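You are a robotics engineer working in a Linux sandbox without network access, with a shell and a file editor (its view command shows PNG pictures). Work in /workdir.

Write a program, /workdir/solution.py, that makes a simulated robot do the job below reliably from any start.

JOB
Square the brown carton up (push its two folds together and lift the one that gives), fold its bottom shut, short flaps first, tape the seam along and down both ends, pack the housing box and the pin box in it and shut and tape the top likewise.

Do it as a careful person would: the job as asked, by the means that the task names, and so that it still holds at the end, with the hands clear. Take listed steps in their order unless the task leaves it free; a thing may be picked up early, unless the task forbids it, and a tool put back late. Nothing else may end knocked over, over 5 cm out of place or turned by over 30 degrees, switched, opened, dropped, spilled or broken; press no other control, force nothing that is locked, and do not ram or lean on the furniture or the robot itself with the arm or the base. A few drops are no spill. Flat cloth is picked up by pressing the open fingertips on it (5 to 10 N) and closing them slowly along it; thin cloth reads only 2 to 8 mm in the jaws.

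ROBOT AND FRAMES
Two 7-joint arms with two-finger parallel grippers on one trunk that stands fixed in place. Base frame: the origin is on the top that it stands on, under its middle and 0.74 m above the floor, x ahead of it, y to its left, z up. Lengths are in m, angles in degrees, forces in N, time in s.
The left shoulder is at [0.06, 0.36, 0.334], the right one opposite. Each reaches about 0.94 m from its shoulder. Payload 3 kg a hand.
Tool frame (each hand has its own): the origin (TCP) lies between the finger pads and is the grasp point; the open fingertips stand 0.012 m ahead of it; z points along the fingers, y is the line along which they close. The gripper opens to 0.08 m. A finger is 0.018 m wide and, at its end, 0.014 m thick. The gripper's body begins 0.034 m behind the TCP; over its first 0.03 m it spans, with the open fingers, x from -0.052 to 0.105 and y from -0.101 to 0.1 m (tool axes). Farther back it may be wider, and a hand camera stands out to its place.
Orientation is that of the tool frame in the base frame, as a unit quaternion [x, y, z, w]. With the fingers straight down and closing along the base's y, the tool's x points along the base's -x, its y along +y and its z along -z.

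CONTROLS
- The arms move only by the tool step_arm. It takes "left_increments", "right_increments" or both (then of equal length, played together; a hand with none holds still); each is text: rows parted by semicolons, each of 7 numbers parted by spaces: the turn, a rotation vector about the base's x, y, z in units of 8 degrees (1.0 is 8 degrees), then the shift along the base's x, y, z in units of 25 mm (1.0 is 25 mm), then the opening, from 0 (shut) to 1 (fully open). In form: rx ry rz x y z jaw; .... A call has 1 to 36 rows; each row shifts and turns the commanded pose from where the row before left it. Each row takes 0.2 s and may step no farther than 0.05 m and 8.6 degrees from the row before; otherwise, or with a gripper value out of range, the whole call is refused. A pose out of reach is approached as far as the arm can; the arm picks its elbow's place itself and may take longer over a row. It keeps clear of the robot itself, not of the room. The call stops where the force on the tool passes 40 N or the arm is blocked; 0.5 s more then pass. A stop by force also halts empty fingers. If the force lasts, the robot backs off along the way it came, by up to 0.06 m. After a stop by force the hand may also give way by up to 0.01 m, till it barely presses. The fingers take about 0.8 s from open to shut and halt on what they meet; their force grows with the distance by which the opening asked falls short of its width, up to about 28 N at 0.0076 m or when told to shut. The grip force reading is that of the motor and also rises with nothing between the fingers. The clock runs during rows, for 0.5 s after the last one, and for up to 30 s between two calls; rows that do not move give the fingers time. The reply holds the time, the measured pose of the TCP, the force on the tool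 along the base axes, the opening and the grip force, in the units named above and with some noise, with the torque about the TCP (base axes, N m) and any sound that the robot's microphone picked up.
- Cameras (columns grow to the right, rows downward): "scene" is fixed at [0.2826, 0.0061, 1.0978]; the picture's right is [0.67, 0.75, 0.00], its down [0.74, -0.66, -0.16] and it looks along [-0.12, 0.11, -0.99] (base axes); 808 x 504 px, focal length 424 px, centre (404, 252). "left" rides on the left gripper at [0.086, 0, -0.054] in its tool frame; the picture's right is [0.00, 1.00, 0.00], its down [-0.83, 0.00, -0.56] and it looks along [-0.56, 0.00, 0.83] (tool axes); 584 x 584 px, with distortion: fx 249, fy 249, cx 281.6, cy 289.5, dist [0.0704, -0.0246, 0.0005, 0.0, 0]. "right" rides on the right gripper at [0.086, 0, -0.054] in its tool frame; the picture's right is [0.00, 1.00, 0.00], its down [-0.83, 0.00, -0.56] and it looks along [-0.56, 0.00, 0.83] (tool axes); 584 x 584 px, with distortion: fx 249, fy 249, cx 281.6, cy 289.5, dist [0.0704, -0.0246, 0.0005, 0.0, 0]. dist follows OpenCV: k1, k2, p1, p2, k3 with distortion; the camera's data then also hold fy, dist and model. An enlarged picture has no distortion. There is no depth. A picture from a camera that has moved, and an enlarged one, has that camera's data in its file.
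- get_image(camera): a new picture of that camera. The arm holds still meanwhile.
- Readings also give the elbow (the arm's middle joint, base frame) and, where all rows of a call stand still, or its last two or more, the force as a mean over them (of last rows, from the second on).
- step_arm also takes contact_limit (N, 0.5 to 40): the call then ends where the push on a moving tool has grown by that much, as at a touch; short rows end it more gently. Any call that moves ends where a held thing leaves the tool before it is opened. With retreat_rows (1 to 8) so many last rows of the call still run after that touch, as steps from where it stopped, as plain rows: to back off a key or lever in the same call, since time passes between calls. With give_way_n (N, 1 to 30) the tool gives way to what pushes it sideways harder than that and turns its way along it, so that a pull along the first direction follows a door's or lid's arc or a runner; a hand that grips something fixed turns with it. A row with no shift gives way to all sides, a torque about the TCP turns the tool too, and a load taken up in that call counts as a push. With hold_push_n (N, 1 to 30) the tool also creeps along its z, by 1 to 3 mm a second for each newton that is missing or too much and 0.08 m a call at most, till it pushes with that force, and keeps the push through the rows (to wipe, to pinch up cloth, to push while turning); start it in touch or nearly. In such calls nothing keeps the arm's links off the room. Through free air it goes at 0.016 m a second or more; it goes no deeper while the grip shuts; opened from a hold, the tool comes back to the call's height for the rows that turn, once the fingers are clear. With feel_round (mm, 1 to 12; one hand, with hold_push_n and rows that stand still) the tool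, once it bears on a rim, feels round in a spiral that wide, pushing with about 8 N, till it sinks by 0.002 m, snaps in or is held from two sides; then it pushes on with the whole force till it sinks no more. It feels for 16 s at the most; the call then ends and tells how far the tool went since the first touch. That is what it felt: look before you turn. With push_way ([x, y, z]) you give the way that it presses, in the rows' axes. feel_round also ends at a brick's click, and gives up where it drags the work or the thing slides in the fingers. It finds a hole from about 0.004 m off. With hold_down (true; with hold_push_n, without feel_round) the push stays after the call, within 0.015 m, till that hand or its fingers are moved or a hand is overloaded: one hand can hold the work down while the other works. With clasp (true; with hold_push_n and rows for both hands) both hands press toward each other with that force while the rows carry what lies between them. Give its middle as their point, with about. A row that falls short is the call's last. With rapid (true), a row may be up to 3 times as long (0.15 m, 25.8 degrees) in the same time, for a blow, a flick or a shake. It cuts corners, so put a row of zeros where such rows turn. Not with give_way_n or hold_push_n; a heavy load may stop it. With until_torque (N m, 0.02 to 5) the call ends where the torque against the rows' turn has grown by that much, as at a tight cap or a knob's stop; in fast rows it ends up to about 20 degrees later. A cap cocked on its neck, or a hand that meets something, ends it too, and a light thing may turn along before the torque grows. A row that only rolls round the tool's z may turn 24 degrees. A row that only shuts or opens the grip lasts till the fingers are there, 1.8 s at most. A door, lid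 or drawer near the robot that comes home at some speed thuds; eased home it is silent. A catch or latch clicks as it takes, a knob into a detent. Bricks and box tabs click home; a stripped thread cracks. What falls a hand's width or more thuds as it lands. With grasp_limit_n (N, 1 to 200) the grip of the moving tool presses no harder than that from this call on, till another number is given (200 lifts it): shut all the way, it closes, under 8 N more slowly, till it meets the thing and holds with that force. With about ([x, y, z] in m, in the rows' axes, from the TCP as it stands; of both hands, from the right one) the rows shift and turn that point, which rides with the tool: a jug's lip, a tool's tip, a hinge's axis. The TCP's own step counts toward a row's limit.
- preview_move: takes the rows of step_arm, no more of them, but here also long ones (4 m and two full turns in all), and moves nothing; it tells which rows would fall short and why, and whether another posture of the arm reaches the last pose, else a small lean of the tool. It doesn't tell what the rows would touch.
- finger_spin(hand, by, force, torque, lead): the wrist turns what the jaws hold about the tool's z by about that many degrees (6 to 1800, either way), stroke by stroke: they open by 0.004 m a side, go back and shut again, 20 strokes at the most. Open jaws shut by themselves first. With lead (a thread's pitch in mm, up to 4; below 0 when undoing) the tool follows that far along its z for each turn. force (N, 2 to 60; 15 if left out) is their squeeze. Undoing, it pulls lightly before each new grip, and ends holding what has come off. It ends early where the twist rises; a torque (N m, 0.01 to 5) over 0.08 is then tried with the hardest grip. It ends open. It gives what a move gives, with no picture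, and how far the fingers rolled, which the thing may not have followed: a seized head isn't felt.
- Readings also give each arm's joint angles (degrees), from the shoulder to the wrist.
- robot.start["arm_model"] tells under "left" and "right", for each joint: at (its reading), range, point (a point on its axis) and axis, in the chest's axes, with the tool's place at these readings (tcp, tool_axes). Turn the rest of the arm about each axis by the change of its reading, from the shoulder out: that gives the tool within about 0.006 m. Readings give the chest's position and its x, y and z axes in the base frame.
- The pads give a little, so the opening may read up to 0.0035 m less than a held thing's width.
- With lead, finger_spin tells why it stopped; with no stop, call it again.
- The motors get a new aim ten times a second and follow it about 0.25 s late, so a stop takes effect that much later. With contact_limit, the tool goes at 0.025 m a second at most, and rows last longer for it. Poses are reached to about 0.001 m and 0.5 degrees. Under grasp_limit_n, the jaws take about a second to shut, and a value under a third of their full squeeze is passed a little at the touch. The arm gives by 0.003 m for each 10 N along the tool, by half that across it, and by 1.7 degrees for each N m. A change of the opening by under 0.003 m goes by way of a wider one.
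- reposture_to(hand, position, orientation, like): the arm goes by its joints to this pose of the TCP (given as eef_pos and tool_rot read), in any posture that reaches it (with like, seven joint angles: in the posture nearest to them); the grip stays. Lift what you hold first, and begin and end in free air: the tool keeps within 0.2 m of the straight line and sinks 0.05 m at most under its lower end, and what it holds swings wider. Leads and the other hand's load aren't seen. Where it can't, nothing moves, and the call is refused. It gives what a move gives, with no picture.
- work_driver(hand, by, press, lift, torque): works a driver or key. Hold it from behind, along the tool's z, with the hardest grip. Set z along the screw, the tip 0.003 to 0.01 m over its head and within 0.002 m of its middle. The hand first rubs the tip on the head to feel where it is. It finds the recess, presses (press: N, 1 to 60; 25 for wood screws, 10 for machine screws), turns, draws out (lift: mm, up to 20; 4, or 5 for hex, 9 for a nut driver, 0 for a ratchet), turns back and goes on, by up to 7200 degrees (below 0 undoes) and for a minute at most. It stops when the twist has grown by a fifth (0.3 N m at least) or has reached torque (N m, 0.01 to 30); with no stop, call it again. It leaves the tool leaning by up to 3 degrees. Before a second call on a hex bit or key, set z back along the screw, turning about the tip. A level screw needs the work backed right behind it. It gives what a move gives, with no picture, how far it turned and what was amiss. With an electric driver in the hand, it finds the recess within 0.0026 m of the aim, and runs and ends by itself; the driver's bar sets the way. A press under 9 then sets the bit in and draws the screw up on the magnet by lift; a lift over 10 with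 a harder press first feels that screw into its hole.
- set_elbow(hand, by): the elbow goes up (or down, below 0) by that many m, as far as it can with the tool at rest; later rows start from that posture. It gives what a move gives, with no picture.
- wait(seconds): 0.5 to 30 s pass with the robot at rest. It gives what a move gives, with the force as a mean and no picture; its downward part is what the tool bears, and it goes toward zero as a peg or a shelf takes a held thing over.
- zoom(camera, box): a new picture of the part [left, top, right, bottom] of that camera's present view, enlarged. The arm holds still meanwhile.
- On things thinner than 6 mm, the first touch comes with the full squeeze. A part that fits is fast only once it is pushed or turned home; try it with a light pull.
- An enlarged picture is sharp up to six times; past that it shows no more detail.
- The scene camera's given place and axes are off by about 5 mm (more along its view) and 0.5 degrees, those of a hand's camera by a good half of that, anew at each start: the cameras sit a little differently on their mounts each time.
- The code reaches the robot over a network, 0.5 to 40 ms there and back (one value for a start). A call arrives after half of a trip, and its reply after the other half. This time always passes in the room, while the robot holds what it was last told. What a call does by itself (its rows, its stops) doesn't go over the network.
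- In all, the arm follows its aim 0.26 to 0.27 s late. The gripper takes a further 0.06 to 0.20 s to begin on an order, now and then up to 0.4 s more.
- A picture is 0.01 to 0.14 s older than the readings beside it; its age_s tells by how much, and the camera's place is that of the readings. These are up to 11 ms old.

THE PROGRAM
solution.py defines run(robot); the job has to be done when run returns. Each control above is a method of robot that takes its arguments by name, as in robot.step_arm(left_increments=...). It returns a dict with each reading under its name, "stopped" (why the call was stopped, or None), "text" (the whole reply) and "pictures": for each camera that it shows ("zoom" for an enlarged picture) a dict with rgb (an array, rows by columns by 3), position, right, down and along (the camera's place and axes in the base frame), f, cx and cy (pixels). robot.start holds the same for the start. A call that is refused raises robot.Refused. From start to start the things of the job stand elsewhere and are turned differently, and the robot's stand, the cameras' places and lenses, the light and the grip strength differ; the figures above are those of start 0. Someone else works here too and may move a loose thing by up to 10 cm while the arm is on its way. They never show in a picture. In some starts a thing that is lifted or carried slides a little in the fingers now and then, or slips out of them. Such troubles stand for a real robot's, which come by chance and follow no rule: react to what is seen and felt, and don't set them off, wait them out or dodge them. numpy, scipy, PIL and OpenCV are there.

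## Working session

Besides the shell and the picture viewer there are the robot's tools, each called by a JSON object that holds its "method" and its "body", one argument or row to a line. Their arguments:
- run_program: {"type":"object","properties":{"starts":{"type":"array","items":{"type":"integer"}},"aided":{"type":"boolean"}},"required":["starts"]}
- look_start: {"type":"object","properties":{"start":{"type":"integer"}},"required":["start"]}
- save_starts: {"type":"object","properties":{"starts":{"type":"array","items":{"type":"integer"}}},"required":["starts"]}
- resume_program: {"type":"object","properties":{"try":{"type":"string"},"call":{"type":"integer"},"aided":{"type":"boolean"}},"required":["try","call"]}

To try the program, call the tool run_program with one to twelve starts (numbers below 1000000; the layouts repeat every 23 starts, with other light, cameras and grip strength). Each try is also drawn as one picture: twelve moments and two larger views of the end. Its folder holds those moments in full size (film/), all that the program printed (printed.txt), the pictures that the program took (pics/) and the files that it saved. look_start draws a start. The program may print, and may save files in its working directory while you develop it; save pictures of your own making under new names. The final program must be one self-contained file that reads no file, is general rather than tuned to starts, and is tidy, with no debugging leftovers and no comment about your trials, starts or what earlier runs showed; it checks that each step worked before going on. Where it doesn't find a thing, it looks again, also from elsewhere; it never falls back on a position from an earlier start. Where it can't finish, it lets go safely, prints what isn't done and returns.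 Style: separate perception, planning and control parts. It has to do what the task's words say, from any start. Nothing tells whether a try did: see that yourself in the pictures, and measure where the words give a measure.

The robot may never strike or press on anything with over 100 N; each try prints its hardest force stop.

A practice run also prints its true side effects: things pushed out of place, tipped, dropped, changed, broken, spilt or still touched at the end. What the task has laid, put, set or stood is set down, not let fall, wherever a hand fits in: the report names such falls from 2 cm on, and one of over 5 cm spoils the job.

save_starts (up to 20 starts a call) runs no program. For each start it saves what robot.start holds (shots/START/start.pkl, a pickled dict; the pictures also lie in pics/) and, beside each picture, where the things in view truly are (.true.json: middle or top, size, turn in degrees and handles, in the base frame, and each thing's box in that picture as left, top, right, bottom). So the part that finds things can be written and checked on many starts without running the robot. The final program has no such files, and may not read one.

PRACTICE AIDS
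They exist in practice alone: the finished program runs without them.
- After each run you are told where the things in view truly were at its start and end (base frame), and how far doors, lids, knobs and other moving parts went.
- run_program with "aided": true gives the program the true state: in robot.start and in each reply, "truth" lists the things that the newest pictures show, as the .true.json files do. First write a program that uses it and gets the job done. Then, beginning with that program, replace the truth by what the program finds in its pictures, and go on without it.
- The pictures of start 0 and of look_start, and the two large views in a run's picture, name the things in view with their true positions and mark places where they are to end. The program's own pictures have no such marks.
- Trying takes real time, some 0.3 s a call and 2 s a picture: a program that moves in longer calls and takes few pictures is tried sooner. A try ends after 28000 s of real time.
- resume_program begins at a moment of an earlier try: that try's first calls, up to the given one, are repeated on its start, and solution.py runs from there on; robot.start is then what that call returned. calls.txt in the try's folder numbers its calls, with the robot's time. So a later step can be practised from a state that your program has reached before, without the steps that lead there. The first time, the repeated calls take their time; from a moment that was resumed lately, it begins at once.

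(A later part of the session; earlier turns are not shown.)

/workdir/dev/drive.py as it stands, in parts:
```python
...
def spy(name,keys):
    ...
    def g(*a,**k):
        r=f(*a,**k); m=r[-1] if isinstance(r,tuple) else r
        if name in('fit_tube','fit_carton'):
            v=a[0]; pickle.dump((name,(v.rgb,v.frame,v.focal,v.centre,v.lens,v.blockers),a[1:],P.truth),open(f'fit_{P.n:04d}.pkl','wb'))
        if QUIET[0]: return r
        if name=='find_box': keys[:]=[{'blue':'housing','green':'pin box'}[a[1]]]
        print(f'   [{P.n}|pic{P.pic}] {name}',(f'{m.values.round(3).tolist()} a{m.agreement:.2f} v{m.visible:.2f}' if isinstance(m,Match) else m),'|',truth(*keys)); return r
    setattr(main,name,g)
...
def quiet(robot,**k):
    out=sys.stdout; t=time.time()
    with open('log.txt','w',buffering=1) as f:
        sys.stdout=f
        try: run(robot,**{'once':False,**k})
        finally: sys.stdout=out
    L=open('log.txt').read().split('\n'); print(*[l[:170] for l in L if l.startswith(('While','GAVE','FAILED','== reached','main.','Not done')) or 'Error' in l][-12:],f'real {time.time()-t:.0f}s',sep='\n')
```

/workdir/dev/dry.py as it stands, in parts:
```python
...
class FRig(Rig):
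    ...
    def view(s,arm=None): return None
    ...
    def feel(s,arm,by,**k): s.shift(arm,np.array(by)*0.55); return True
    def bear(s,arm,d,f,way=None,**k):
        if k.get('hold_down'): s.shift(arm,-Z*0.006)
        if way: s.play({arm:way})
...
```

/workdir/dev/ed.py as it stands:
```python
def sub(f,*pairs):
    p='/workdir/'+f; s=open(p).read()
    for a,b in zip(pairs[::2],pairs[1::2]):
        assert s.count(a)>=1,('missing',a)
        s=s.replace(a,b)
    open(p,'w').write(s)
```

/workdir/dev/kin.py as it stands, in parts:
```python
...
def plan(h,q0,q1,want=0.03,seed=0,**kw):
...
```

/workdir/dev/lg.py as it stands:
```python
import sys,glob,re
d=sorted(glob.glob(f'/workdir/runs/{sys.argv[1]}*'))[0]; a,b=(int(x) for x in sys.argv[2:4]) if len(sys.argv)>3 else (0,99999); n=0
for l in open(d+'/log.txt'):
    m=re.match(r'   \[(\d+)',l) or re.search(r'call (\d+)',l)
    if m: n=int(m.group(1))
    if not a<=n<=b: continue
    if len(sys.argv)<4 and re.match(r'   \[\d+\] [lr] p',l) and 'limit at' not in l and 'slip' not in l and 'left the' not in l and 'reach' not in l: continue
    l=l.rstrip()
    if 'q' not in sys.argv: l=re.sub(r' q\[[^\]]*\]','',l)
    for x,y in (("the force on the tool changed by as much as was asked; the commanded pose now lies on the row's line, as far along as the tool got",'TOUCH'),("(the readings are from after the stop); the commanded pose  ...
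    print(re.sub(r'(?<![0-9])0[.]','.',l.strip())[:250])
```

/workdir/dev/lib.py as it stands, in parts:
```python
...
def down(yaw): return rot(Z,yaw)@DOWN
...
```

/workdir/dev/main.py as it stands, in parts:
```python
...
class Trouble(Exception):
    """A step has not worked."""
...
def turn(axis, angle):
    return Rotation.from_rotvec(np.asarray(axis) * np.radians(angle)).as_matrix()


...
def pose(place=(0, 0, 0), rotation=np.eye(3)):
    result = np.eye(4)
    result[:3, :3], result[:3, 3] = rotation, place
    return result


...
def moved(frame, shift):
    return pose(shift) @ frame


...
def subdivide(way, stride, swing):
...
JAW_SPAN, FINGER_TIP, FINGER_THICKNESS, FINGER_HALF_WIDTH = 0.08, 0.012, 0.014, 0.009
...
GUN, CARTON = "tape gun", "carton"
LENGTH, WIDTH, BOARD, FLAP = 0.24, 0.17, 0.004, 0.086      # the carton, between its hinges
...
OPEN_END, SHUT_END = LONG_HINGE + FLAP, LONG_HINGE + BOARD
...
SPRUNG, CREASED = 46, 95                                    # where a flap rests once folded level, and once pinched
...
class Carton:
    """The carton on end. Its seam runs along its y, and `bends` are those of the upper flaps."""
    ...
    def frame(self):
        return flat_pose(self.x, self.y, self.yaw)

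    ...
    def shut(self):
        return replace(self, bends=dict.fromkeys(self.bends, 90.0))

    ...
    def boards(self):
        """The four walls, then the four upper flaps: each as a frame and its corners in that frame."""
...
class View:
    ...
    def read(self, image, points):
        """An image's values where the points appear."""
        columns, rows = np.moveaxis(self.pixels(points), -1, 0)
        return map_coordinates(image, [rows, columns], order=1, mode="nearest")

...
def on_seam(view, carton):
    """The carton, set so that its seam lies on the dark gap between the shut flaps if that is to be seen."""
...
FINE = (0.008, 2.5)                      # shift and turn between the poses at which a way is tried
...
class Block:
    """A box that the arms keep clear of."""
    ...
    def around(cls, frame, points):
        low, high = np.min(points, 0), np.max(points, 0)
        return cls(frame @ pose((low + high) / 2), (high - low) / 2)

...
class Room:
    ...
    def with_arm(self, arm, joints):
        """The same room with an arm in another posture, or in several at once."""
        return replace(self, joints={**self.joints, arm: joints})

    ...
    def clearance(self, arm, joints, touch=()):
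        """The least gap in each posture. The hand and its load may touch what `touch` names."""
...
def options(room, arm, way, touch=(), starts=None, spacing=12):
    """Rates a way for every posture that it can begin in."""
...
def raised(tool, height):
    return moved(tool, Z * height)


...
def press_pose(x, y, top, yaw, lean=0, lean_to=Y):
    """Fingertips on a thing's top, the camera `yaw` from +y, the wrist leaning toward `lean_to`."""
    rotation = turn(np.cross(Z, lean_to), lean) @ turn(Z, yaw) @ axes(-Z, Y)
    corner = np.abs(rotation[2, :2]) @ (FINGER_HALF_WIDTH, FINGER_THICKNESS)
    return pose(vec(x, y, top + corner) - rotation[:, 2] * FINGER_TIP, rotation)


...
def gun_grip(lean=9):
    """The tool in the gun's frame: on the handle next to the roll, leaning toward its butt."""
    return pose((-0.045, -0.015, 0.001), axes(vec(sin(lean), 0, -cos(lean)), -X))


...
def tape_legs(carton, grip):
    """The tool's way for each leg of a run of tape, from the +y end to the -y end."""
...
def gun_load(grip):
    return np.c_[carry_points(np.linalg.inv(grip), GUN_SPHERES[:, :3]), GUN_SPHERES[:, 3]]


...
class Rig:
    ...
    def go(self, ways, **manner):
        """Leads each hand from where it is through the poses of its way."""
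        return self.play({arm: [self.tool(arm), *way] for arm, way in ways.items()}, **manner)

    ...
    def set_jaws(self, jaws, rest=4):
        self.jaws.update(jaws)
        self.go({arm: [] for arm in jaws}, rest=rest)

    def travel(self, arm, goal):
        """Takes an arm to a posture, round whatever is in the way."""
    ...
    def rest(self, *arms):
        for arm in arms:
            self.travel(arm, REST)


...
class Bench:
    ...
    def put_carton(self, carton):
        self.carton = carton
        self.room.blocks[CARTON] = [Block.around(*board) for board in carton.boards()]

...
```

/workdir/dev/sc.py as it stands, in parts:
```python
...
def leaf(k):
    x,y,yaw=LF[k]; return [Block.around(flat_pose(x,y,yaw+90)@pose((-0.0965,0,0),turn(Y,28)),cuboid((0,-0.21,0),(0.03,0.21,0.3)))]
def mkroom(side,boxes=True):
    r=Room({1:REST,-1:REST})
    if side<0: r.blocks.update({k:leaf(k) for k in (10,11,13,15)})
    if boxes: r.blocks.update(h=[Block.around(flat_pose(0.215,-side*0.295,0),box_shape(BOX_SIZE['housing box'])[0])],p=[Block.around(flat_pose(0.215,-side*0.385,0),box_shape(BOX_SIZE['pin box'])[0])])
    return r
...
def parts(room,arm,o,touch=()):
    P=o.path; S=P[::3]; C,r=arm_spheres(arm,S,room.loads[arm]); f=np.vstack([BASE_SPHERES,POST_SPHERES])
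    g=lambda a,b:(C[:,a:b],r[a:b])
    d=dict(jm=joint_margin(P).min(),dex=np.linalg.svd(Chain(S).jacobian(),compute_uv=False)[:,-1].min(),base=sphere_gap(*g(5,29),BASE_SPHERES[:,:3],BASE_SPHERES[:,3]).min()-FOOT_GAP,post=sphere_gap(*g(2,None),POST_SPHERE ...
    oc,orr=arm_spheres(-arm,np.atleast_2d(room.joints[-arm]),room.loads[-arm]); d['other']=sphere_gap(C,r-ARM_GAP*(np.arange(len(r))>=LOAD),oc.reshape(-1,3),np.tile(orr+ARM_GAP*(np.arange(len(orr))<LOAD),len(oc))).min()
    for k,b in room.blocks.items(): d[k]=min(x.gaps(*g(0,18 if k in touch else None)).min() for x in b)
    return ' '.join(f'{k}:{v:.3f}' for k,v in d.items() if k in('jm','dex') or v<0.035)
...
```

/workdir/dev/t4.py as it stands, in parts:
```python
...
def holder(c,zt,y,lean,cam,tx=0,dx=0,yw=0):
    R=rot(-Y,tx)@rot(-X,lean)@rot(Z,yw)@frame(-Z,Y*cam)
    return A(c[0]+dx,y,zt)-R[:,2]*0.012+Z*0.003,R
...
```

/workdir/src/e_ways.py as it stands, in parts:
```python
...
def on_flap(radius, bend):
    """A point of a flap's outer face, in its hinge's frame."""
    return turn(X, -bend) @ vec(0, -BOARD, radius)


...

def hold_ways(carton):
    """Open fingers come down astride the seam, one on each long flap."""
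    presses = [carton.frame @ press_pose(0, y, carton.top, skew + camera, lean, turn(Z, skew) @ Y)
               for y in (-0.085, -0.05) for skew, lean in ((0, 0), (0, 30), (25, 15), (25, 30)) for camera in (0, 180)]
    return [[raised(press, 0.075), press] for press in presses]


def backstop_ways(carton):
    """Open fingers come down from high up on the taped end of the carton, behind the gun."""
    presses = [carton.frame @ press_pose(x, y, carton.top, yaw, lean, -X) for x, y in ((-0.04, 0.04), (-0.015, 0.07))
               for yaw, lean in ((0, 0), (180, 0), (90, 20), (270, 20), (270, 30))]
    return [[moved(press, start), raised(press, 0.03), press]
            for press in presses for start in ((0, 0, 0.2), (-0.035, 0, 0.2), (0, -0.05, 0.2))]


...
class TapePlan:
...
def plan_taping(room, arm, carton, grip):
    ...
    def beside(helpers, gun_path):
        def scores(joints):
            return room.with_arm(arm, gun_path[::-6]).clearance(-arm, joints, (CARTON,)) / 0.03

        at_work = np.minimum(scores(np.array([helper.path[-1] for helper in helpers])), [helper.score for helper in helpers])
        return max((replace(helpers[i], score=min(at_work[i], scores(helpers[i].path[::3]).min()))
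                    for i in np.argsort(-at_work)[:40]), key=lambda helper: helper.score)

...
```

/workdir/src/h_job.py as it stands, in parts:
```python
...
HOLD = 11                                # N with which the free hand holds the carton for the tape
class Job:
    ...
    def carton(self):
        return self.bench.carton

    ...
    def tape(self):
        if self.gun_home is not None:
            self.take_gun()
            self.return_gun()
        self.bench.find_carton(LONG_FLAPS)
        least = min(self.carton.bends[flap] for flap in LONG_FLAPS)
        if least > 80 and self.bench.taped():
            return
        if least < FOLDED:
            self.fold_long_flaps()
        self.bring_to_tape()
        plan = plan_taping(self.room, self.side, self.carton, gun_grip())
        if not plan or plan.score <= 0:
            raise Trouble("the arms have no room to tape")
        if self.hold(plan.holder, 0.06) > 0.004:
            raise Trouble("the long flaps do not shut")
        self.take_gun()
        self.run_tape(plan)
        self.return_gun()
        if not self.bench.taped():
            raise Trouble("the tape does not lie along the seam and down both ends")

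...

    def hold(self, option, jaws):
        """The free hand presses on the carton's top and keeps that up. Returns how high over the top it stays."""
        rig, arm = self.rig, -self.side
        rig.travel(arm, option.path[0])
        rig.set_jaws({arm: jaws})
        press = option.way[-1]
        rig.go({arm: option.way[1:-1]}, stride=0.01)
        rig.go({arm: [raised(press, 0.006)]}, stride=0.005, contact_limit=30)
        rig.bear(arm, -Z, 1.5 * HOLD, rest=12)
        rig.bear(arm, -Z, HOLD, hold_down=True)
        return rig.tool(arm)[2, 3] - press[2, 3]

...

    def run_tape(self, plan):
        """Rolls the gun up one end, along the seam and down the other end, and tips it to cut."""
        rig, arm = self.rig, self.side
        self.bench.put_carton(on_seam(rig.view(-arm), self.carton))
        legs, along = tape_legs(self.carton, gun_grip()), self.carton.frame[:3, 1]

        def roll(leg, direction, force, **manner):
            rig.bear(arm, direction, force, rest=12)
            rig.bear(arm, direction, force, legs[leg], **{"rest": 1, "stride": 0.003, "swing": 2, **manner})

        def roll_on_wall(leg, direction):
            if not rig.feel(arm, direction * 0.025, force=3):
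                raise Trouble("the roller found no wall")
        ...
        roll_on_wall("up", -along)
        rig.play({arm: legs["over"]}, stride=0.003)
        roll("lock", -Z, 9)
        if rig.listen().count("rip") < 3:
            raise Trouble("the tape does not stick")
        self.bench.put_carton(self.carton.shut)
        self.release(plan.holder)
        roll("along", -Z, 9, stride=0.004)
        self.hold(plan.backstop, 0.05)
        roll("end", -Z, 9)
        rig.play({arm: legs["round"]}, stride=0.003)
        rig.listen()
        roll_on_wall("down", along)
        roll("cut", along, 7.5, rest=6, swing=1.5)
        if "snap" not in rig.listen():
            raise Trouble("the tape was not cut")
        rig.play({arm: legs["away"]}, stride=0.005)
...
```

```bash
cd /workdir/dev; cat > t1.py <<'E'
from sc import *
import pickle,itertools
def case(side,mid,x,lf):
    room=mkroom(side,False)
    if side<0: room.blocks={15:leaf(lf)}
    c=Carton(x,0.024*side,side-2,mid).shut
    room.blocks[CARTON]=[Block.around(*b) for b in c.boards()]; room.loads[side]=gun_load(gun_grip())
    legs=tape_legs(c,gun_grip()); counts=np.cumsum([len(subdivide(leg,*FINE))-1 for leg in legs.values()]); at=counts[3]
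    guns=[g for g in options(room,side,sum(legs.values(),[]),(CARTON,),spacing=4) if g.score>0][:8]
    print('side',side,'mid',mid,'x',x,[round(float(g.score),2) for g in guns]); t=time.time(); H=[]
    for y,skew,lean,cam in itertools.product((-0.08,-0.05,-0.02),(0,25,45),(0,15,30,40),(0,180)):
        pr=c.frame@press_pose(0,y,c.top,skew+cam,lean,turn(Z,skew)@Y)
        H+=[(o,(y,skew,lean,cam)) for o in options(room,-side,[raised(pr,0.075),pr],(CARTON,)) if o.score>0.1]
    R=[]
    for gi,g in enumerate(guns):
        rr=room.with_arm(side,g.path[:at+3][::-6]); a=rr.clearance(-side,np.array([o.path[-1] for o,_ in H]),(CARTON,))/0.03
        for (o,k),a1 in zip(H,a):
            if a1>0.2: h=min(o.score,rr.clearance(-side,o.path[::3],(CARTON,)).min()/0.03); R.append((round(min(g.score,h),2),round(h,2),gi,k,g,o))
    seen=set()
    for r in sorted(R,key=lambda r:-r[0]-0.1*r[1]):
        k=r[3]; key=k[:3]
        if key in seen or len(seen)>5: continue
        seen.add(key); print('  ',*r[:4],r[5].path[-1].round().astype(int).tolist(),parts(room.with_arm(side,r[4].path[:at+3:6]),-side,r[5],(CARTON,)))
for a in ((-1,OPEN_END,0.2,15),(-1,SHUT_END,0.18,15),(-1,SHUT_END,0.18,13),(-1,SHUT_END,0.17,13),(-1,SHUT_END,0.2,4)): case(*a)
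E
python3 t1.py | cut -c1-220
```

```text
side -1 mid 0.1365 x 0.2 [1.22, 1.16, 1.09, 1.08, 1.03, 0.94, 0.84, 0.81]
   0.8 0.8 6 (-0.08, 45, 40, 0) [-7, -26, 84, 160, -17, -12, 55] jm:13.739 dex:0.059 other:0.010
   0.74 0.74 6 (-0.08, 25, 40, 0) [-5, -30, 92, 147, 119, 13, -86] jm:22.148 dex:0.037 other:0.008
   0.74 0.74 6 (-0.05, 45, 30, 0) [14, -18, 66, 162, 7, 0, 28] jm:11.827 dex:0.054 post:0.034 other:0.009
   0.73 0.73 5 (-0.05, 25, 40, 0) [3, -35, 85, 153, 119, 18, -84] jm:17.226 dex:0.052 other:0.012
   0.68 0.68 6 (-0.05, 45, 40, 0) [-10, -25, 100, 142, 136, -7, -88] jm:11.257 dex:0.039 post:0.023 other:0.018
   0.67 0.67 6 (-0.05, 25, 30, 0) [25, -10, 61, 157, 66, -1, -46] jm:16.445 dex:0.038 other:0.006
side -1 mid 0.05450000000000001 x 0.18 [0.78, 0.78, 0.78, 0.67, 0.6, 0.44, 0.3, 0.18]
   0.6 0.72 4 (-0.08, 45, 30, 180) [-36, -24, 115, 156, -18, -12, -124] jm:16.745 dex:0.046 other:0.012
   0.56 0.56 2 (-0.05, 45, 30, 0) [-32, -21, 114, 162, -3, -15, 43] jm:11.056 dex:0.048 post:0.019 other:0.015
   0.55 0.55 0 (-0.08, 45, 40, 0) [-29, -36, 114, 159, -8, -24, 58] jm:8.818 dex:0.071 post:0.018 other:0.024
   0.44 0.44 0 (-0.02, 45, 30, 0) [-31, -17, 117, 166, 14, -18, 28] jm:7.106 dex:0.039 post:0.014 other:0.023
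   0.36 0.36 4 (-0.05, 25, 40, 180) [-16, -36, 107, 149, 146, 20, 74] jm:18.198 dex:0.064 post:0.017 other:0.007
   0.35 0.35 0 (-0.05, 45, 40, 0) [-27, -34, 114, 164, -3, -27, 53] jm:5.668 dex:0.062 post:0.018 other:0.021
side -1 mid 0.05450000000000001 x 0.18 [0.54, 0.54, 0.54, 0.54, 0.54, 0.44, 0.3, 0.18]
   0.54 0.72 2 (-0.08, 45, 30, 180) [-36, -24, 115, 156, -18, -12, -124] jm:16.745 dex:0.046 other:0.012
   0.54 0.56 2 (-0.05, 45, 30, 0) [-32, -21, 114, 162, -3, -15, 43] jm:11.056 dex:0.048 post:0.019 other:0.025
   0.54 0.55 0 (-0.08, 45, 40, 0) [-29, -36, 114, 159, -8, -24, 58] jm:8.818 dex:0.071 post:0.018 other:0.008
   0.44 0.44 0 (-0.02, 45, 30, 0) [-31, -17, 117, 166, 14, -18, 28] jm:7.106 dex:0.039 post:0.014 other:0.007
   0.36 0.36 2 (-0.05, 25, 40, 180) [-16, -36, 107, 149, 146, 20, 74] jm:18.198 dex:0.064 post:0.017 other:0.007
   0.35 0.35 0 (-0.05, 45, 40, 0) [-27, -34, 114, 164, -3, -27, 53] jm:5.668 dex:0.062 post:0.018 other:0.019
side -1 mid 0.05450000000000001 x 0.17 [0.51, 0.51, 0.49, 0.43, 0.21, 0.2]
   0.51 0.61 0 (-0.08, 45, 40, 180) [-27, -36, 114, 159, -5, -23, -123] jm:9.770 dex:0.072 post:0.026 other:0.020
   0.5 0.5 0 (-0.05, 45, 30, 180) [-29, -22, 113, 162, -3, -14, -136] jm:10.807 dex:0.050 post:0.024 other:0.015
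   0.46 0.46 2 (-0.08, 45, 30, 180) [-33, -25, 111, 155, -32, -12, -110] jm:17.755 dex:0.039 other:0.014
   0.41 0.41 0 (-0.05, 45, 40, 180) [-26, -33, 116, 164, 4, -26, -131] jm:6.631 dex:0.063 post:0.030 other:0.021
   0.39 0.39 0 (-0.02, 45, 30, 0) [-25, -19, 112, 167, 9, -17, 34] jm:6.175 dex:0.042 post:0.020 other:0.023
   0.34 0.34 0 (-0.02, 25, 30, 180) [68, 8, 15, 167, 20, -26, -187] jm:5.364 dex:0.019 post:0.016 other:0.021
side -1 mid 0.05450000000000001 x 0.2 [1.21, 1.21, 1.21, 1.21, 1.14, 0.93, 0.87, 0.57]
   0.73 0.73 5 (-0.05, 45, 30, 180) [-39, -20, 118, 161, -2, -16, -141] jm:11.735 dex:0.045 post:0.035 other:0.006
   0.57 0.78 7 (-0.08, 45, 30, 0) [-42, -23, 120, 156, -11, -13, 47] jm:17.012 dex:0.047 other:0.008
   0.56 0.56 7 (-0.02, 45, 30, 0) [-32, -25, 122, 144, 133, -2, -84] jm:13.657 dex:0.017 post:0.026 other:0.010
   0.46 0.46 0 (-0.08, 45, 40, 0) [-35, -35, 117, 158, -5, -26, 52] jm:7.286 dex:0.067 post:0.028 other:0.008
   0.42 0.42 1 (-0.05, 25, 30, 0) [-21, -34, 109, 148, 117, 18, -83] jm:20.530 dex:0.038 post:0.020 other:-0.000
   0.4 0.4 7 (-0.05, 25, 40, 0) [-20, -34, 108, 148, 145, 20, -110] jm:18.844 dex:0.059 post:0.021 other:0.002
```

```bash
cd /workdir; python3 - <<'E'
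import sys; sys.path.insert(0,'dev')
from ed import sub
sub('src/e_ways.py','''               for y in (-0.085, -0.05) for skew, lean in ((0, 0), (0, 30), (25, 15), (25, 30)) for camera in (0, 180)]
    return [[raised(press, 0.075), press] for press in presses]
''','''               for skew, lean in ((0, 0), (25, 15), (25, 30), (45, 30), (45, 40)) for y in (-0.05, -0.075) for camera in (0, 180)]
    return [[raised(press, 0.075), press] for press in presses]


def hold_jaws(carton, press):
    """The opening that brings the fingers near the flaps' edges, however the hand is turned."""
    return min(0.067 / abs(press[:3, 1] @ carton.frame[:3, 0]) - FINGER_THICKNESS, JAW_SPAN)
''',
'''            return room.with_arm(arm, gun_path[::-6]).clearance(-arm, joints, (CARTON,)) / 0.03
''','''            return np.minimum(room.with_arm(arm, gun_path[::-6]).clearance(-arm, joints, (CARTON,)) / 0.03, 1)
''','np.argsort(-at_work)[:40]','np.argsort(-at_work, kind="stable")[:40]')
sub('src/h_job.py','self.hold(plan.holder, 0.06) > 0.004','self.hold(plan.holder, hold_jaws(self.carton, plan.holder.way[-1])) > 0.004')
E
sh dev/d2.sh 1,4 15,13 | grep -vE "raise_walls|reach_box" | cut -c1-250
cat > solution.py <<'E'
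import sys; sys.path.insert(0,'/workdir/dev'); import drive
def run(robot):
    if robot.start['time_s']>0:
        drive.quiet(robot,verbose=True,resume=('077_start1',6),until=7,once=True)
    else: drive.quiet(robot,verbose=True)
E
```

```text
== 1 side 1 30s
   plan 0.58 x0.180 g0.55 h1.00 b0.57 
   plan 0.80 x0.190 g0.77 h1.00 b0.76 
== 4 side -1 32s
   square_up/draw_flat_carton/align_flat_carton/begin_both/paired 0.20 jm:3.261 dex:0.058 post:0.025 other:-0.039
   plan 0.81 x0.190 g0.83 h0.76 b1.00 
   plan 0.78 x0.205 g0.78 h0.74 b0.76 
== 15 side -1 46s
   plan 0.81 x0.190 g0.83 h0.76 b1.00 
   plan 0.39 x0.180 g0.36 h0.67 b0.66 jm:15.833 dex:0.078 base:0.021 self:0.021 other:-0.051 pin box:0.023 leaflet:0.011 | jm:15.521 dex:0.050 post:0.031 carton:0.021 | jm:10.532 dex:0.100 post:0.022
== 13 side -1 37s
   plan 0.81 x0.190 g0.83 h0.76 b1.00 
   tape/take_gun/free_gun 0.25 jm:5.174 dex:0.064 base:0.006 tape gun:0.001
   tape/take_gun 0.22 jm:6.339 dex:0.016 base:0.007 tape gun:-0.030
   !tape/take_gun err0.006 jm4 gap0.005
   tape/return_gun 0.22 jm:6.339 dex:0.016 base:0.007 leaflet:0.015
   !tape/return_gun/set_down err0.005 jm6 gap0.007
   !tape/return_gun err0.005 jm4 gap0.005
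   plan 0.33 x0.180 g0.30 h0.67 b0.66 jm:15.858 dex:0.077 base:0.021 self:0.012 other:-0.051 pin box:0.023 leaflet:0.006 | jm:15.521 dex:0.050 post:0.031 carton:0.021 | jm:10.532 dex:0.100 post:0.022
```

{"method": "resume_program", "body": {
  "try": "077_start1",
  "call": 261,
  "aided": true
}}

```text
start 1: the program ran to its end; ended at 643 s after 51 calls; force stops 0; side effects: dp carton back bottom is still touched; dp carton front bottom is still touched; dp gun is still touched; picture: runs/079_start1/film.png
truly, at the start (base frame, m): housing box middle [0.193, -0.101, 0.015], turned 100.0 degrees; brown carton inside top [0.16, 0.115, 0.089], turned 90.0 degrees; pin box middle [0.004, -0.161, 0.02], turned -43.0 degrees; brown carton back bottom flap middle [0.209, 0.285, 0.012], turned to 0.0 degrees (shut 90.0, open 0.0)
truly, at the end (base frame, m): brown carton middle [0.25, 0.019, 0.136], turned 88.0 degrees; housing box middle [0.253, -0.267, 0.015], turned 0.0 degrees; brown carton inside top [0.163, 0.021, 0.181], turned 88.0 degrees; pin box middle [0.265, -0.358, 0.02], turned 0.0 degrees; brown carton left bottom flap middle [0.163, -0.055, 0.18], turned to 94.9 degrees (shut 90.0, open 0.0); brown carton front bottom flap middle [0.207, 0.02, 0.187], turned to 90.4 degrees (shut 90.0, open 0.0); red tape gun middle [0.17, 0.215, 0.304], turned -80.0 degrees; brown carton back bottom flap middle [0.12, 0.029, 0.187], turned to 90.4 degrees (shut 90.0, open 0.0); brown carton right bottom flap middle [0.164, 0.103, 0.18], turned to 94.1 degrees (shut 90.0, open 0.0); brown carton back wall middle [0.077, 0.03, 0.136], turned to 92.1 degrees (shut 90.0, open 0.0); brown carton left top flap middle [0.16, -0.098,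 0.047], turned to 0.0 degrees (shut 90.0, open 0.0); brown carton front top flap middle [0.249, 0.019, 0.043], turned to 1.3 degrees (shut 90.0, open 0.0); brown carton right wall middle [0.167, 0.146, 0.136], turned to 87.9 degrees (shut 90.0, open 0.0); brown carton right top flap middle [0.167, 0.146, 0.046], turned to 0.0 degrees (shut 90.0, open 0.0)
truly, parts that move: brown carton back bottom flap turns from 90 (shut) to 0 (open) degrees: 0 at the start, 0 to 90.4 on the way, 90.4 at the end; brown carton front bottom flap turns from 90 (shut) to 0 (open) degrees: 46.7 at the start, 46.7 to 90.4 on the way, 90.4 at the end; brown carton right bottom flap turns from 90 (shut) to 0 (open) degrees: 94.2 at the start, 94.1 to 94.2 on the way, 94.1 at the end; brown carton left bottom flap turns from 90 (shut) to 0 (open) degrees: 95 at the start, 94.9 to 95 on the way, 94.9 at the end; brown carton back wall turns from 90 (shut) to 0 (open) degrees: 92.2 at the start, 92.1 to 92.2 on the way, 92.1 at the end; brown carton right wall turns from 90 (shut) to 0 (open) degrees: 87.8 at the start, 87.8 to 87.9 on the way, 87.9 at the end; brown carton left wall turns from 90 (shut) to 0 (open) degrees: 87.8 at the start, 87.8 to 87.9 on the way, 87.9 at the end; brown carton back top flap turns from 90 (shut) to 0 (open) degrees: 1.9 at the start, 1.5 to 3.9 on the way, 2.1 at the end
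FAILED   File "/workdir/dev/drive.py", line 80, in run
main.Trouble: the tape does not stick
real 98s
```

```bash
cd /workdir; python3 dev/lg.py 079_start1 261 400 | cut -c1-260 | grep -v " rp$" | head -60; python3 dev/sheet.py 79_1 -c 3 -h 450
```

```text
== 6 tape the bottom call 261 t 536
[263|pic1] fit_carton [.193,-.004,-3.138,-2.17,94.667,94.793,47.627,46.616] a.98 v1.00 | :[.277,-.01,.137],86.0 fB:47 fT:0 inside:[.19,-.004,.181],86.0 kB:46 kT:2 kW:92 lB:95 lW:88 rB:94 rW:88
[266] r p[.1928,-.0045,.3144] F[-.2,-.3,.9] o.08
[267] r p[.1917,-.0034,.2562] F[.1,-.7,.1] o.08 {lim: 10}
[268] r p[.1921,-.0041,.2432] F[-.9,-.2,.6] o.08 {lim: 2.5} stopped in row 8 (right hand): TOUCH
[269] r p[.1921,-.0036,.2381] F[.7,-.6,3.2] o.08 {push: 5}
[270] r p[.1791,.0245,.2344] F[.4,.2,3.4] o.08 {push: 5}
[271] r p[.1796,.0246,.3038] F[.5,-.3,-.8] o.08
[273|pic2] fit_carton [.183,.027,.566,-2.127,94.634,94.793,46.524,45.837] a.99 v1.00 | :[.266,.023,.137],90.0 fB:47 fT:0 inside:[.179,.022,.181],90.0 kB:46 kT:2 kW:92 lB:95 lW:88 rB:94
[278] r p[.1836,-.023,.2779] F[.0,.4,-.1] o.0531
[279] r p[.1835,-.0229,.2779] F[-.2,.6,.2] o.0531
[280] r p[.1823,-.0224,.2126] F[-.3,1.6,9.4] o.0527 {lim: 30}
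[281] r p[.1822,-.0225,.2007] F[.2,-1.2,16.9] o.0524 {push: 16.5}
[282] r p[.1824,-.0226,.2008] F[.3,1.8,11.0] o.0524 {push: 11,'hold_down': True}
[285|pic3] find_gun [.086,.536,190.708] a.95 v.91 | redtapegun:[.086,.536,.029],-170.0
[290] l p[.1274,.5592,.0749] F[.9,-1.0,.3] o.0603 r p[.182,-.0226,.2008] F[.7,-.3,11.9] o.0522
[291] l p[.1275,.5588,.0302] F[.1,.6,.1] o.0603 r p[.182,-.0226,.2008] F[-.2,.4,11.3] o.0522 {lim: 6}
[292] l p[.1277,.5588,.0301] F[1.3,-1.1,.2] o.022 r p[.182,-.0226,.2008] F[.3,1.3,9.7] o.053
[293] l p[.1273,.5583,.0761] F[.1,.1,-4.2] o.022 r p[.182,-.0226,.2008] F[.9,.8,11.5] o.053
[294|pic4] on_seam Carton(x=np.float64(.1610046226524221),y=np.float64(.026858041513862736),yaw=np.float64(-1.4336782653055278),middle=.1365,shear=np.float64(-2.1267186810899057),bends={'+y': np.float64(94.633919839899),'-y': np.float64(94.7929074932
[295] REFUSED left [5,6,-70,132,-158,-28,-109] [1,2,-44,140,-103,19,-86] jm:4.700 dex:.017 base:.228@9/10 s10-8 self:.145@9/10 s10-1 other:.168@9/10 s0-23
[296] l p[.3446,.7129,.2143] F[-.2,.4,-4.3] o.022 r p[.182,-.0227,.2008] F[.0,.3,11.4] o.053
[305] l p[.1709,.3236,.2583] F[4.3,1.5,-2.3] o.0222 r p[.1826,-.0227,.2008] F[.2,-.8,12.4] o.0524
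[306] l p[.1706,.3195,.2574] F[1.8,.8,-3.5] o.0222 r p[.1826,-.0227,.2008] F[.7,-1.5,11.9] o.0524 {lim: 3} stopped in row 4 (left hand): TOUCH
[307] l p[.1695,.3085,.2571] F[-.4,2.5,-4.8] o.0222 r p[.1826,-.0227,.2008] F[-.3,-.4,11.3] o.0529 {push: 7.5}
[308] l p[.169,.2915,.3225] F[-.1,3.8,-3.3] o.022 r p[.1826,-.0229,.2008] F[-.4,-1.4,11.4] o.0529 {push: 7.5} heard: rip,rip
[309] l p[.1686,.2593,.3522] F[.4,-1.4,-4.3] o.0218 r p[.1826,-.0228,.2008] F[-.3,-1.5,11.6] o.0529
[310] l p[.1688,.2598,.3471] F[.5,1.7,4.2] o.0218 r p[.1826,-.0228,.2007] F[.3,-1.0,11.7] o.0529 {push: 9}
[311] l p[.1671,.2193,.3522] F[.7,.8,5.9] o.0221 r p[.1826,-.0228,.2007] F[-.6,-.3,12.2] o.0529 {push: 9}
FAILED   File "/workdir/dev/drive.py",line 80,in run
if once: steps[i][1]()
~~~~~~~~~~~^^
File "/workdir/dev/main.py",line 1756,in tape
self.run_tape(plan)
~~~~~~~~~~~~~^^^^^^
File "/workdir/dev/main.py",line 1807,in run_tape
raise Trouble("the tape does not stick")
main.Trouble: the tape does not stick

['/workdir/runs/079_start1'] 5
```

View /workdir/view/a.png

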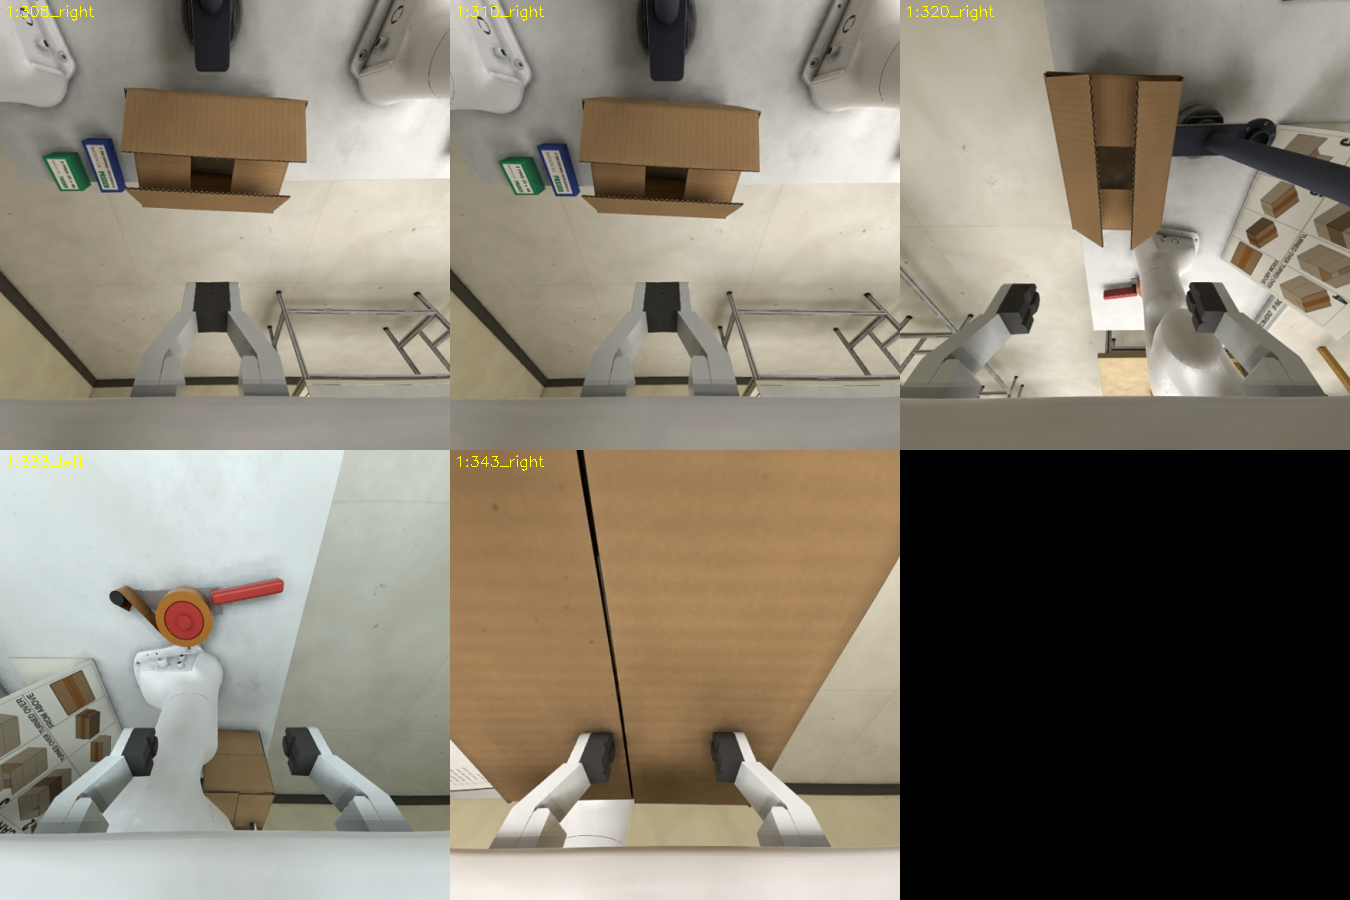

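```bash
cd /workdir; python3 - <<'E'
import sys; sys.path.insert(0,'dev')
from ed import sub
s=open('src/e_ways.py').read()
a=s.index('def hold_ways'); b=s.index('def backstop_ways')
s=s[:a]+'''def hold_spots():
    """Distance from the seam and height over the top of a spot near a long flap's edge, as that is shut."""
    spots = [on_flap(0.072, bend) for bend in np.linspace(SPRUNG, 90, 10)]
    return [(WIDTH / 2 - spot[1], spot[2] - BOARD) for spot in spots]


def hold_ways(carton):
    """Open fingers astride the seam take a spot of each long flap down. The spots lie `stagger` before and behind y."""
    ways = []
    for (stagger, lean), y, camera in itertools.product(((0, 0), (0.007, 15), (0.007, 30), (0.016, 30), (0.016, 40)),
                                                        (-0.05, -0.075), (0, 180)):
        skews = [(np.degrees(np.arctan2(stagger, aside)), height) for aside, height in hold_spots()]
        way = [carton.frame @ press_pose(0, y, carton.top + height, skew + camera, lean, turn(Z, skew) @ Y) for skew, height in skews]
        ways.append([raised(way[-1], 0.09), raised(way[0], 0.02), *way])
    return ways


'''+s[b:]
open('src/e_ways.py','w').write(s)
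sub('src/e_ways.py','''    return [[moved(press, start), raised(press, 0.03), press]
            for press in presses for start in ((0, 0, 0.2), (-0.035, 0, 0.2), (0, -0.05, 0.2))]''','''    return [[moved(press, start), press] for press in presses for start in ((0, 0, 0.2), (-0.035, 0, 0.2), (0, -0.05, 0.2))]''',
'''        return max((replace(helpers[i], score=min(at_work[i], scores(helpers[i].path[::3]).min()))''',
'''        return max((replace(helpers[i], score=min(at_work[i], scores(np.linspace(*helpers[i].path[[0, -1]], 8)).min()))''')
s=open('src/h_job.py').read()
a=s.index('    def hold(self'); b=s.index('    def run_tape')
s=s[:a]+'''    def hold_shut(self, option):
        """The free hand shuts the long flaps and keeps them so. Its fingers close as the flaps' edges near each other."""
        rig, arm, place = self.rig, -self.side, self.carton
        _, above, *way = option.way
        rig.travel(arm, option.path[0])
        rig.set_jaws({arm: JAW_SPAN})
        rig.go({arm: [above]}, stride=0.01)
        for tool, (aside, _) in zip(way, hold_spots()):
            rig.jaws[arm] = min(2 * aside / abs(tool[:3, 1] @ place.frame[:3, 0]), JAW_SPAN)
            with suppress(Slipped):
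                rig.go({arm: [raised(tool, 0.002)]}, stride=0.003, rest=0, contact_limit=30)
        rig.bear(arm, -Z, HOLD, rest=12)
        if rig.tool(arm)[2, 3] > way[-1][2, 3] + 0.004:
            raise Trouble("the long flaps do not shut")
        for _ in range(3):
            self.bench.put_carton(on_seam(rig.view(arm), self.carton))
            if abs(place.x - self.carton.x) < 0.003:
                return rig.bear(arm, -Z, HOLD, hold_down=True)
            rig.bear(arm, -Z, HOLD, [pose(), pose(X * (place.x - self.carton.x))], rest=4, stride=0.003)
            self.bench.put_carton(replace(self.carton, x=place.x))
        raise Trouble("the carton does not stay in its place")

    def back_up(self, option):
        """The free hand presses on the carton, so that the roller cannot push that away."""
        rig, arm = self.rig, -self.side
        rig.travel(arm, option.path[0])
        rig.set_jaws({arm: 0.05})
        rig.go({arm: [raised(option.way[-1], 0.015)]}, stride=0.01)
        if not rig.feel(arm, -Z * 0.025):
            raise Trouble("the fingertips did not find the carton")
        rig.bear(arm, -Z, HOLD, rest=12, hold_down=True)

    def release(self, option):
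        self.rig.go({-self.side: [raised(option.way[-1], 0.012), option.way[0]]}, stride=0.008, exact=False)
        self.rig.rest(-self.side)

'''+s[b:]
open('src/h_job.py','w').write(s)
sub('src/h_job.py','''        if self.hold(plan.holder, hold_jaws(self.carton, plan.holder.way[-1])) > 0.004:
            raise Trouble("the long flaps do not shut")
''','''        self.hold_shut(plan.holder)
''','''        self.bench.put_carton(on_seam(rig.view(-arm), self.carton))
''','','self.hold(plan.backstop, 0.05)','self.back_up(plan.backstop)')
E
sed -i 's/if k.get(.hold_down.): s.shift(arm,-Z\*0.006)/pass/' dev/dry.py
sed -i "s/else m),'|'/else f'{m.x:.4f} {m.y:.4f} {m.yaw:.2f}' if isinstance(m,Carton) else m),'|'/" dev/drive.py
sh dev/d2.sh 1,4 15,13 | grep -vE "raise_walls|reach_box" | cut -c1-250
```

```text
== 1 side 1 32s
   plan 0.58 x0.180 g0.55 h1.00 b0.57 
   plan 0.80 x0.205 g0.78 h1.00 b0.76 
== 4 side -1 34s
   square_up/draw_flat_carton/align_flat_carton/begin_both/paired 0.20 jm:3.261 dex:0.058 post:0.025 other:-0.039
   plan 0.66 x0.180 g0.62 h0.69 b1.00 
   tape/taped 0.24 jm:14.500 dex:0.143 other:0.007
   plan 0.48 x0.190 g0.73 h0.45 b0.70 
   !tape/run_tape/release err0.007 jm19 gap0.005
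== 15 side -1 34s
   plan 0.66 x0.180 g0.62 h0.69 b1.00 
   tape/taped 0.24 jm:14.500 dex:0.143 other:0.007
   plan 0.38 x0.180 g0.36 h0.52 b0.66 jm:15.858 dex:0.077 base:0.021 self:0.012 other:-0.051 pin box:0.023 leaflet:0.011 | jm:19.551 dex:0.021 carton:0.015 | jm:10.529 dex:0.096 post:0.021 carton:0.032
== 13 side -1 27s
   plan 0.66 x0.180 g0.62 h0.69 b1.00 
   tape/take_gun/free_gun 0.25 jm:5.174 dex:0.064 base:0.006 tape gun:0.001
   tape/take_gun 0.22 jm:6.339 dex:0.016 base:0.007 tape gun:-0.030
   !tape/take_gun err0.006 jm4 gap0.005
   tape/return_gun 0.22 jm:6.339 dex:0.016 base:0.007 leaflet:0.015
   !tape/return_gun/set_down err0.005 jm6 gap0.007
   !tape/return_gun err0.005 jm4 gap0.005
   tape/taped 0.24 jm:14.500 dex:0.143 other:0.007
   plan 0.33 x0.180 g0.30 h0.52 b0.66 jm:15.858 dex:0.077 base:0.021 self:0.012 other:-0.051 pin box:0.023 leaflet:0.006 | jm:19.551 dex:0.021 carton:0.015 | jm:10.529 dex:0.096 post:0.021 carton:0.032
```

{"method": "resume_program", "body": {
  "try": "077_start1",
  "call": 261,
  "aided": true
}}

```text
start 1: the program ran to its end; ended at 809 s after 125 calls; force stops 0; side effects: none; picture: runs/080_start1/film.png
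truly, at the start (base frame, m): housing box middle [0.193, -0.101, 0.015], turned 100.0 degrees; brown carton inside top [0.16, 0.115, 0.089], turned 90.0 degrees; pin box middle [0.004, -0.161, 0.02], turned -43.0 degrees; brown carton back bottom flap middle [0.209, 0.285, 0.012], turned to 0.0 degrees (shut 90.0, open 0.0)
truly, at the end (base frame, m): brown carton middle [0.27, 0.027, 0.137], turned 91.0 degrees; housing box middle [0.253, -0.267, 0.015], turned 0.0 degrees; brown carton inside top [0.183, 0.025, 0.181], turned 91.0 degrees; pin box middle [0.265, -0.358, 0.02], turned 0.0 degrees; brown carton left bottom flap middle [0.186, -0.051, 0.18], turned to 94.8 degrees (shut 90.0, open 0.0); brown carton left wall middle [0.186, -0.094, 0.137], turned to 87.9 degrees (shut 90.0, open 0.0); brown carton front bottom flap middle [0.227, 0.026, 0.187], turned to 90.3 degrees (shut 90.0, open 0.0); brown carton back bottom flap middle [0.139, 0.03, 0.187], turned to 90.4 degrees (shut 90.0, open 0.0); brown carton back wall middle [0.096, 0.029, 0.137], turned to 92.1 degrees (shut 90.0, open 0.0); brown carton left top flap middle [0.186, -0.094, 0.047], turned to 0.0 degrees (shut 90.0, open 0.0); brown carton right bottom flap middle [0.18, 0.107, 0.18], turned to 94.1 degrees (shut 90.0, open 0.0); brown carton front top flap middle [0.269, 0.027, 0.043], turned to 0.6 degrees (shut 90.0, open 0.0); brown carton right wall middle [0.18, 0.15, 0.137], turned to 87.9 degrees (shut 90.0, open 0.0)
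truly, parts that move: brown carton back bottom flap turns from 90 (shut) to 0 (open) degrees: 0 at the start, 0 to 90.4 on the way, 90.4 at the end; brown carton front bottom flap turns from 90 (shut) to 0 (open) degrees: 46.7 at the start, 46.7 to 90.4 on the way, 90.3 at the end; brown carton right bottom flap turns from 90 (shut) to 0 (open) degrees: 94.2 at the start, 94.1 to 94.2 on the way, 94.1 at the end; brown carton left bottom flap turns from 90 (shut) to 0 (open) degrees: 95 at the start, 94.8 to 95 on the way, 94.8 at the end; brown carton back wall turns from 90 (shut) to 0 (open) degrees: 92.2 at the start, 92.1 to 92.3 on the way, 92.1 at the end; brown carton right wall turns from 90 (shut) to 0 (open) degrees: 87.8 at the start, 87.7 to 87.9 on the way, 87.9 at the end; brown carton left wall turns from 90 (shut) to 0 (open) degrees: 87.8 at the start, 87.7 to 87.9 on the way, 87.9 at the end; brown carton back top flap turns from 90 (shut) to 0 (open) degrees: 1.9 at the start, 0.7 to 1.9 on the way, 0.9 at the end
== reached 7 call 385 t 809
real 301s
```

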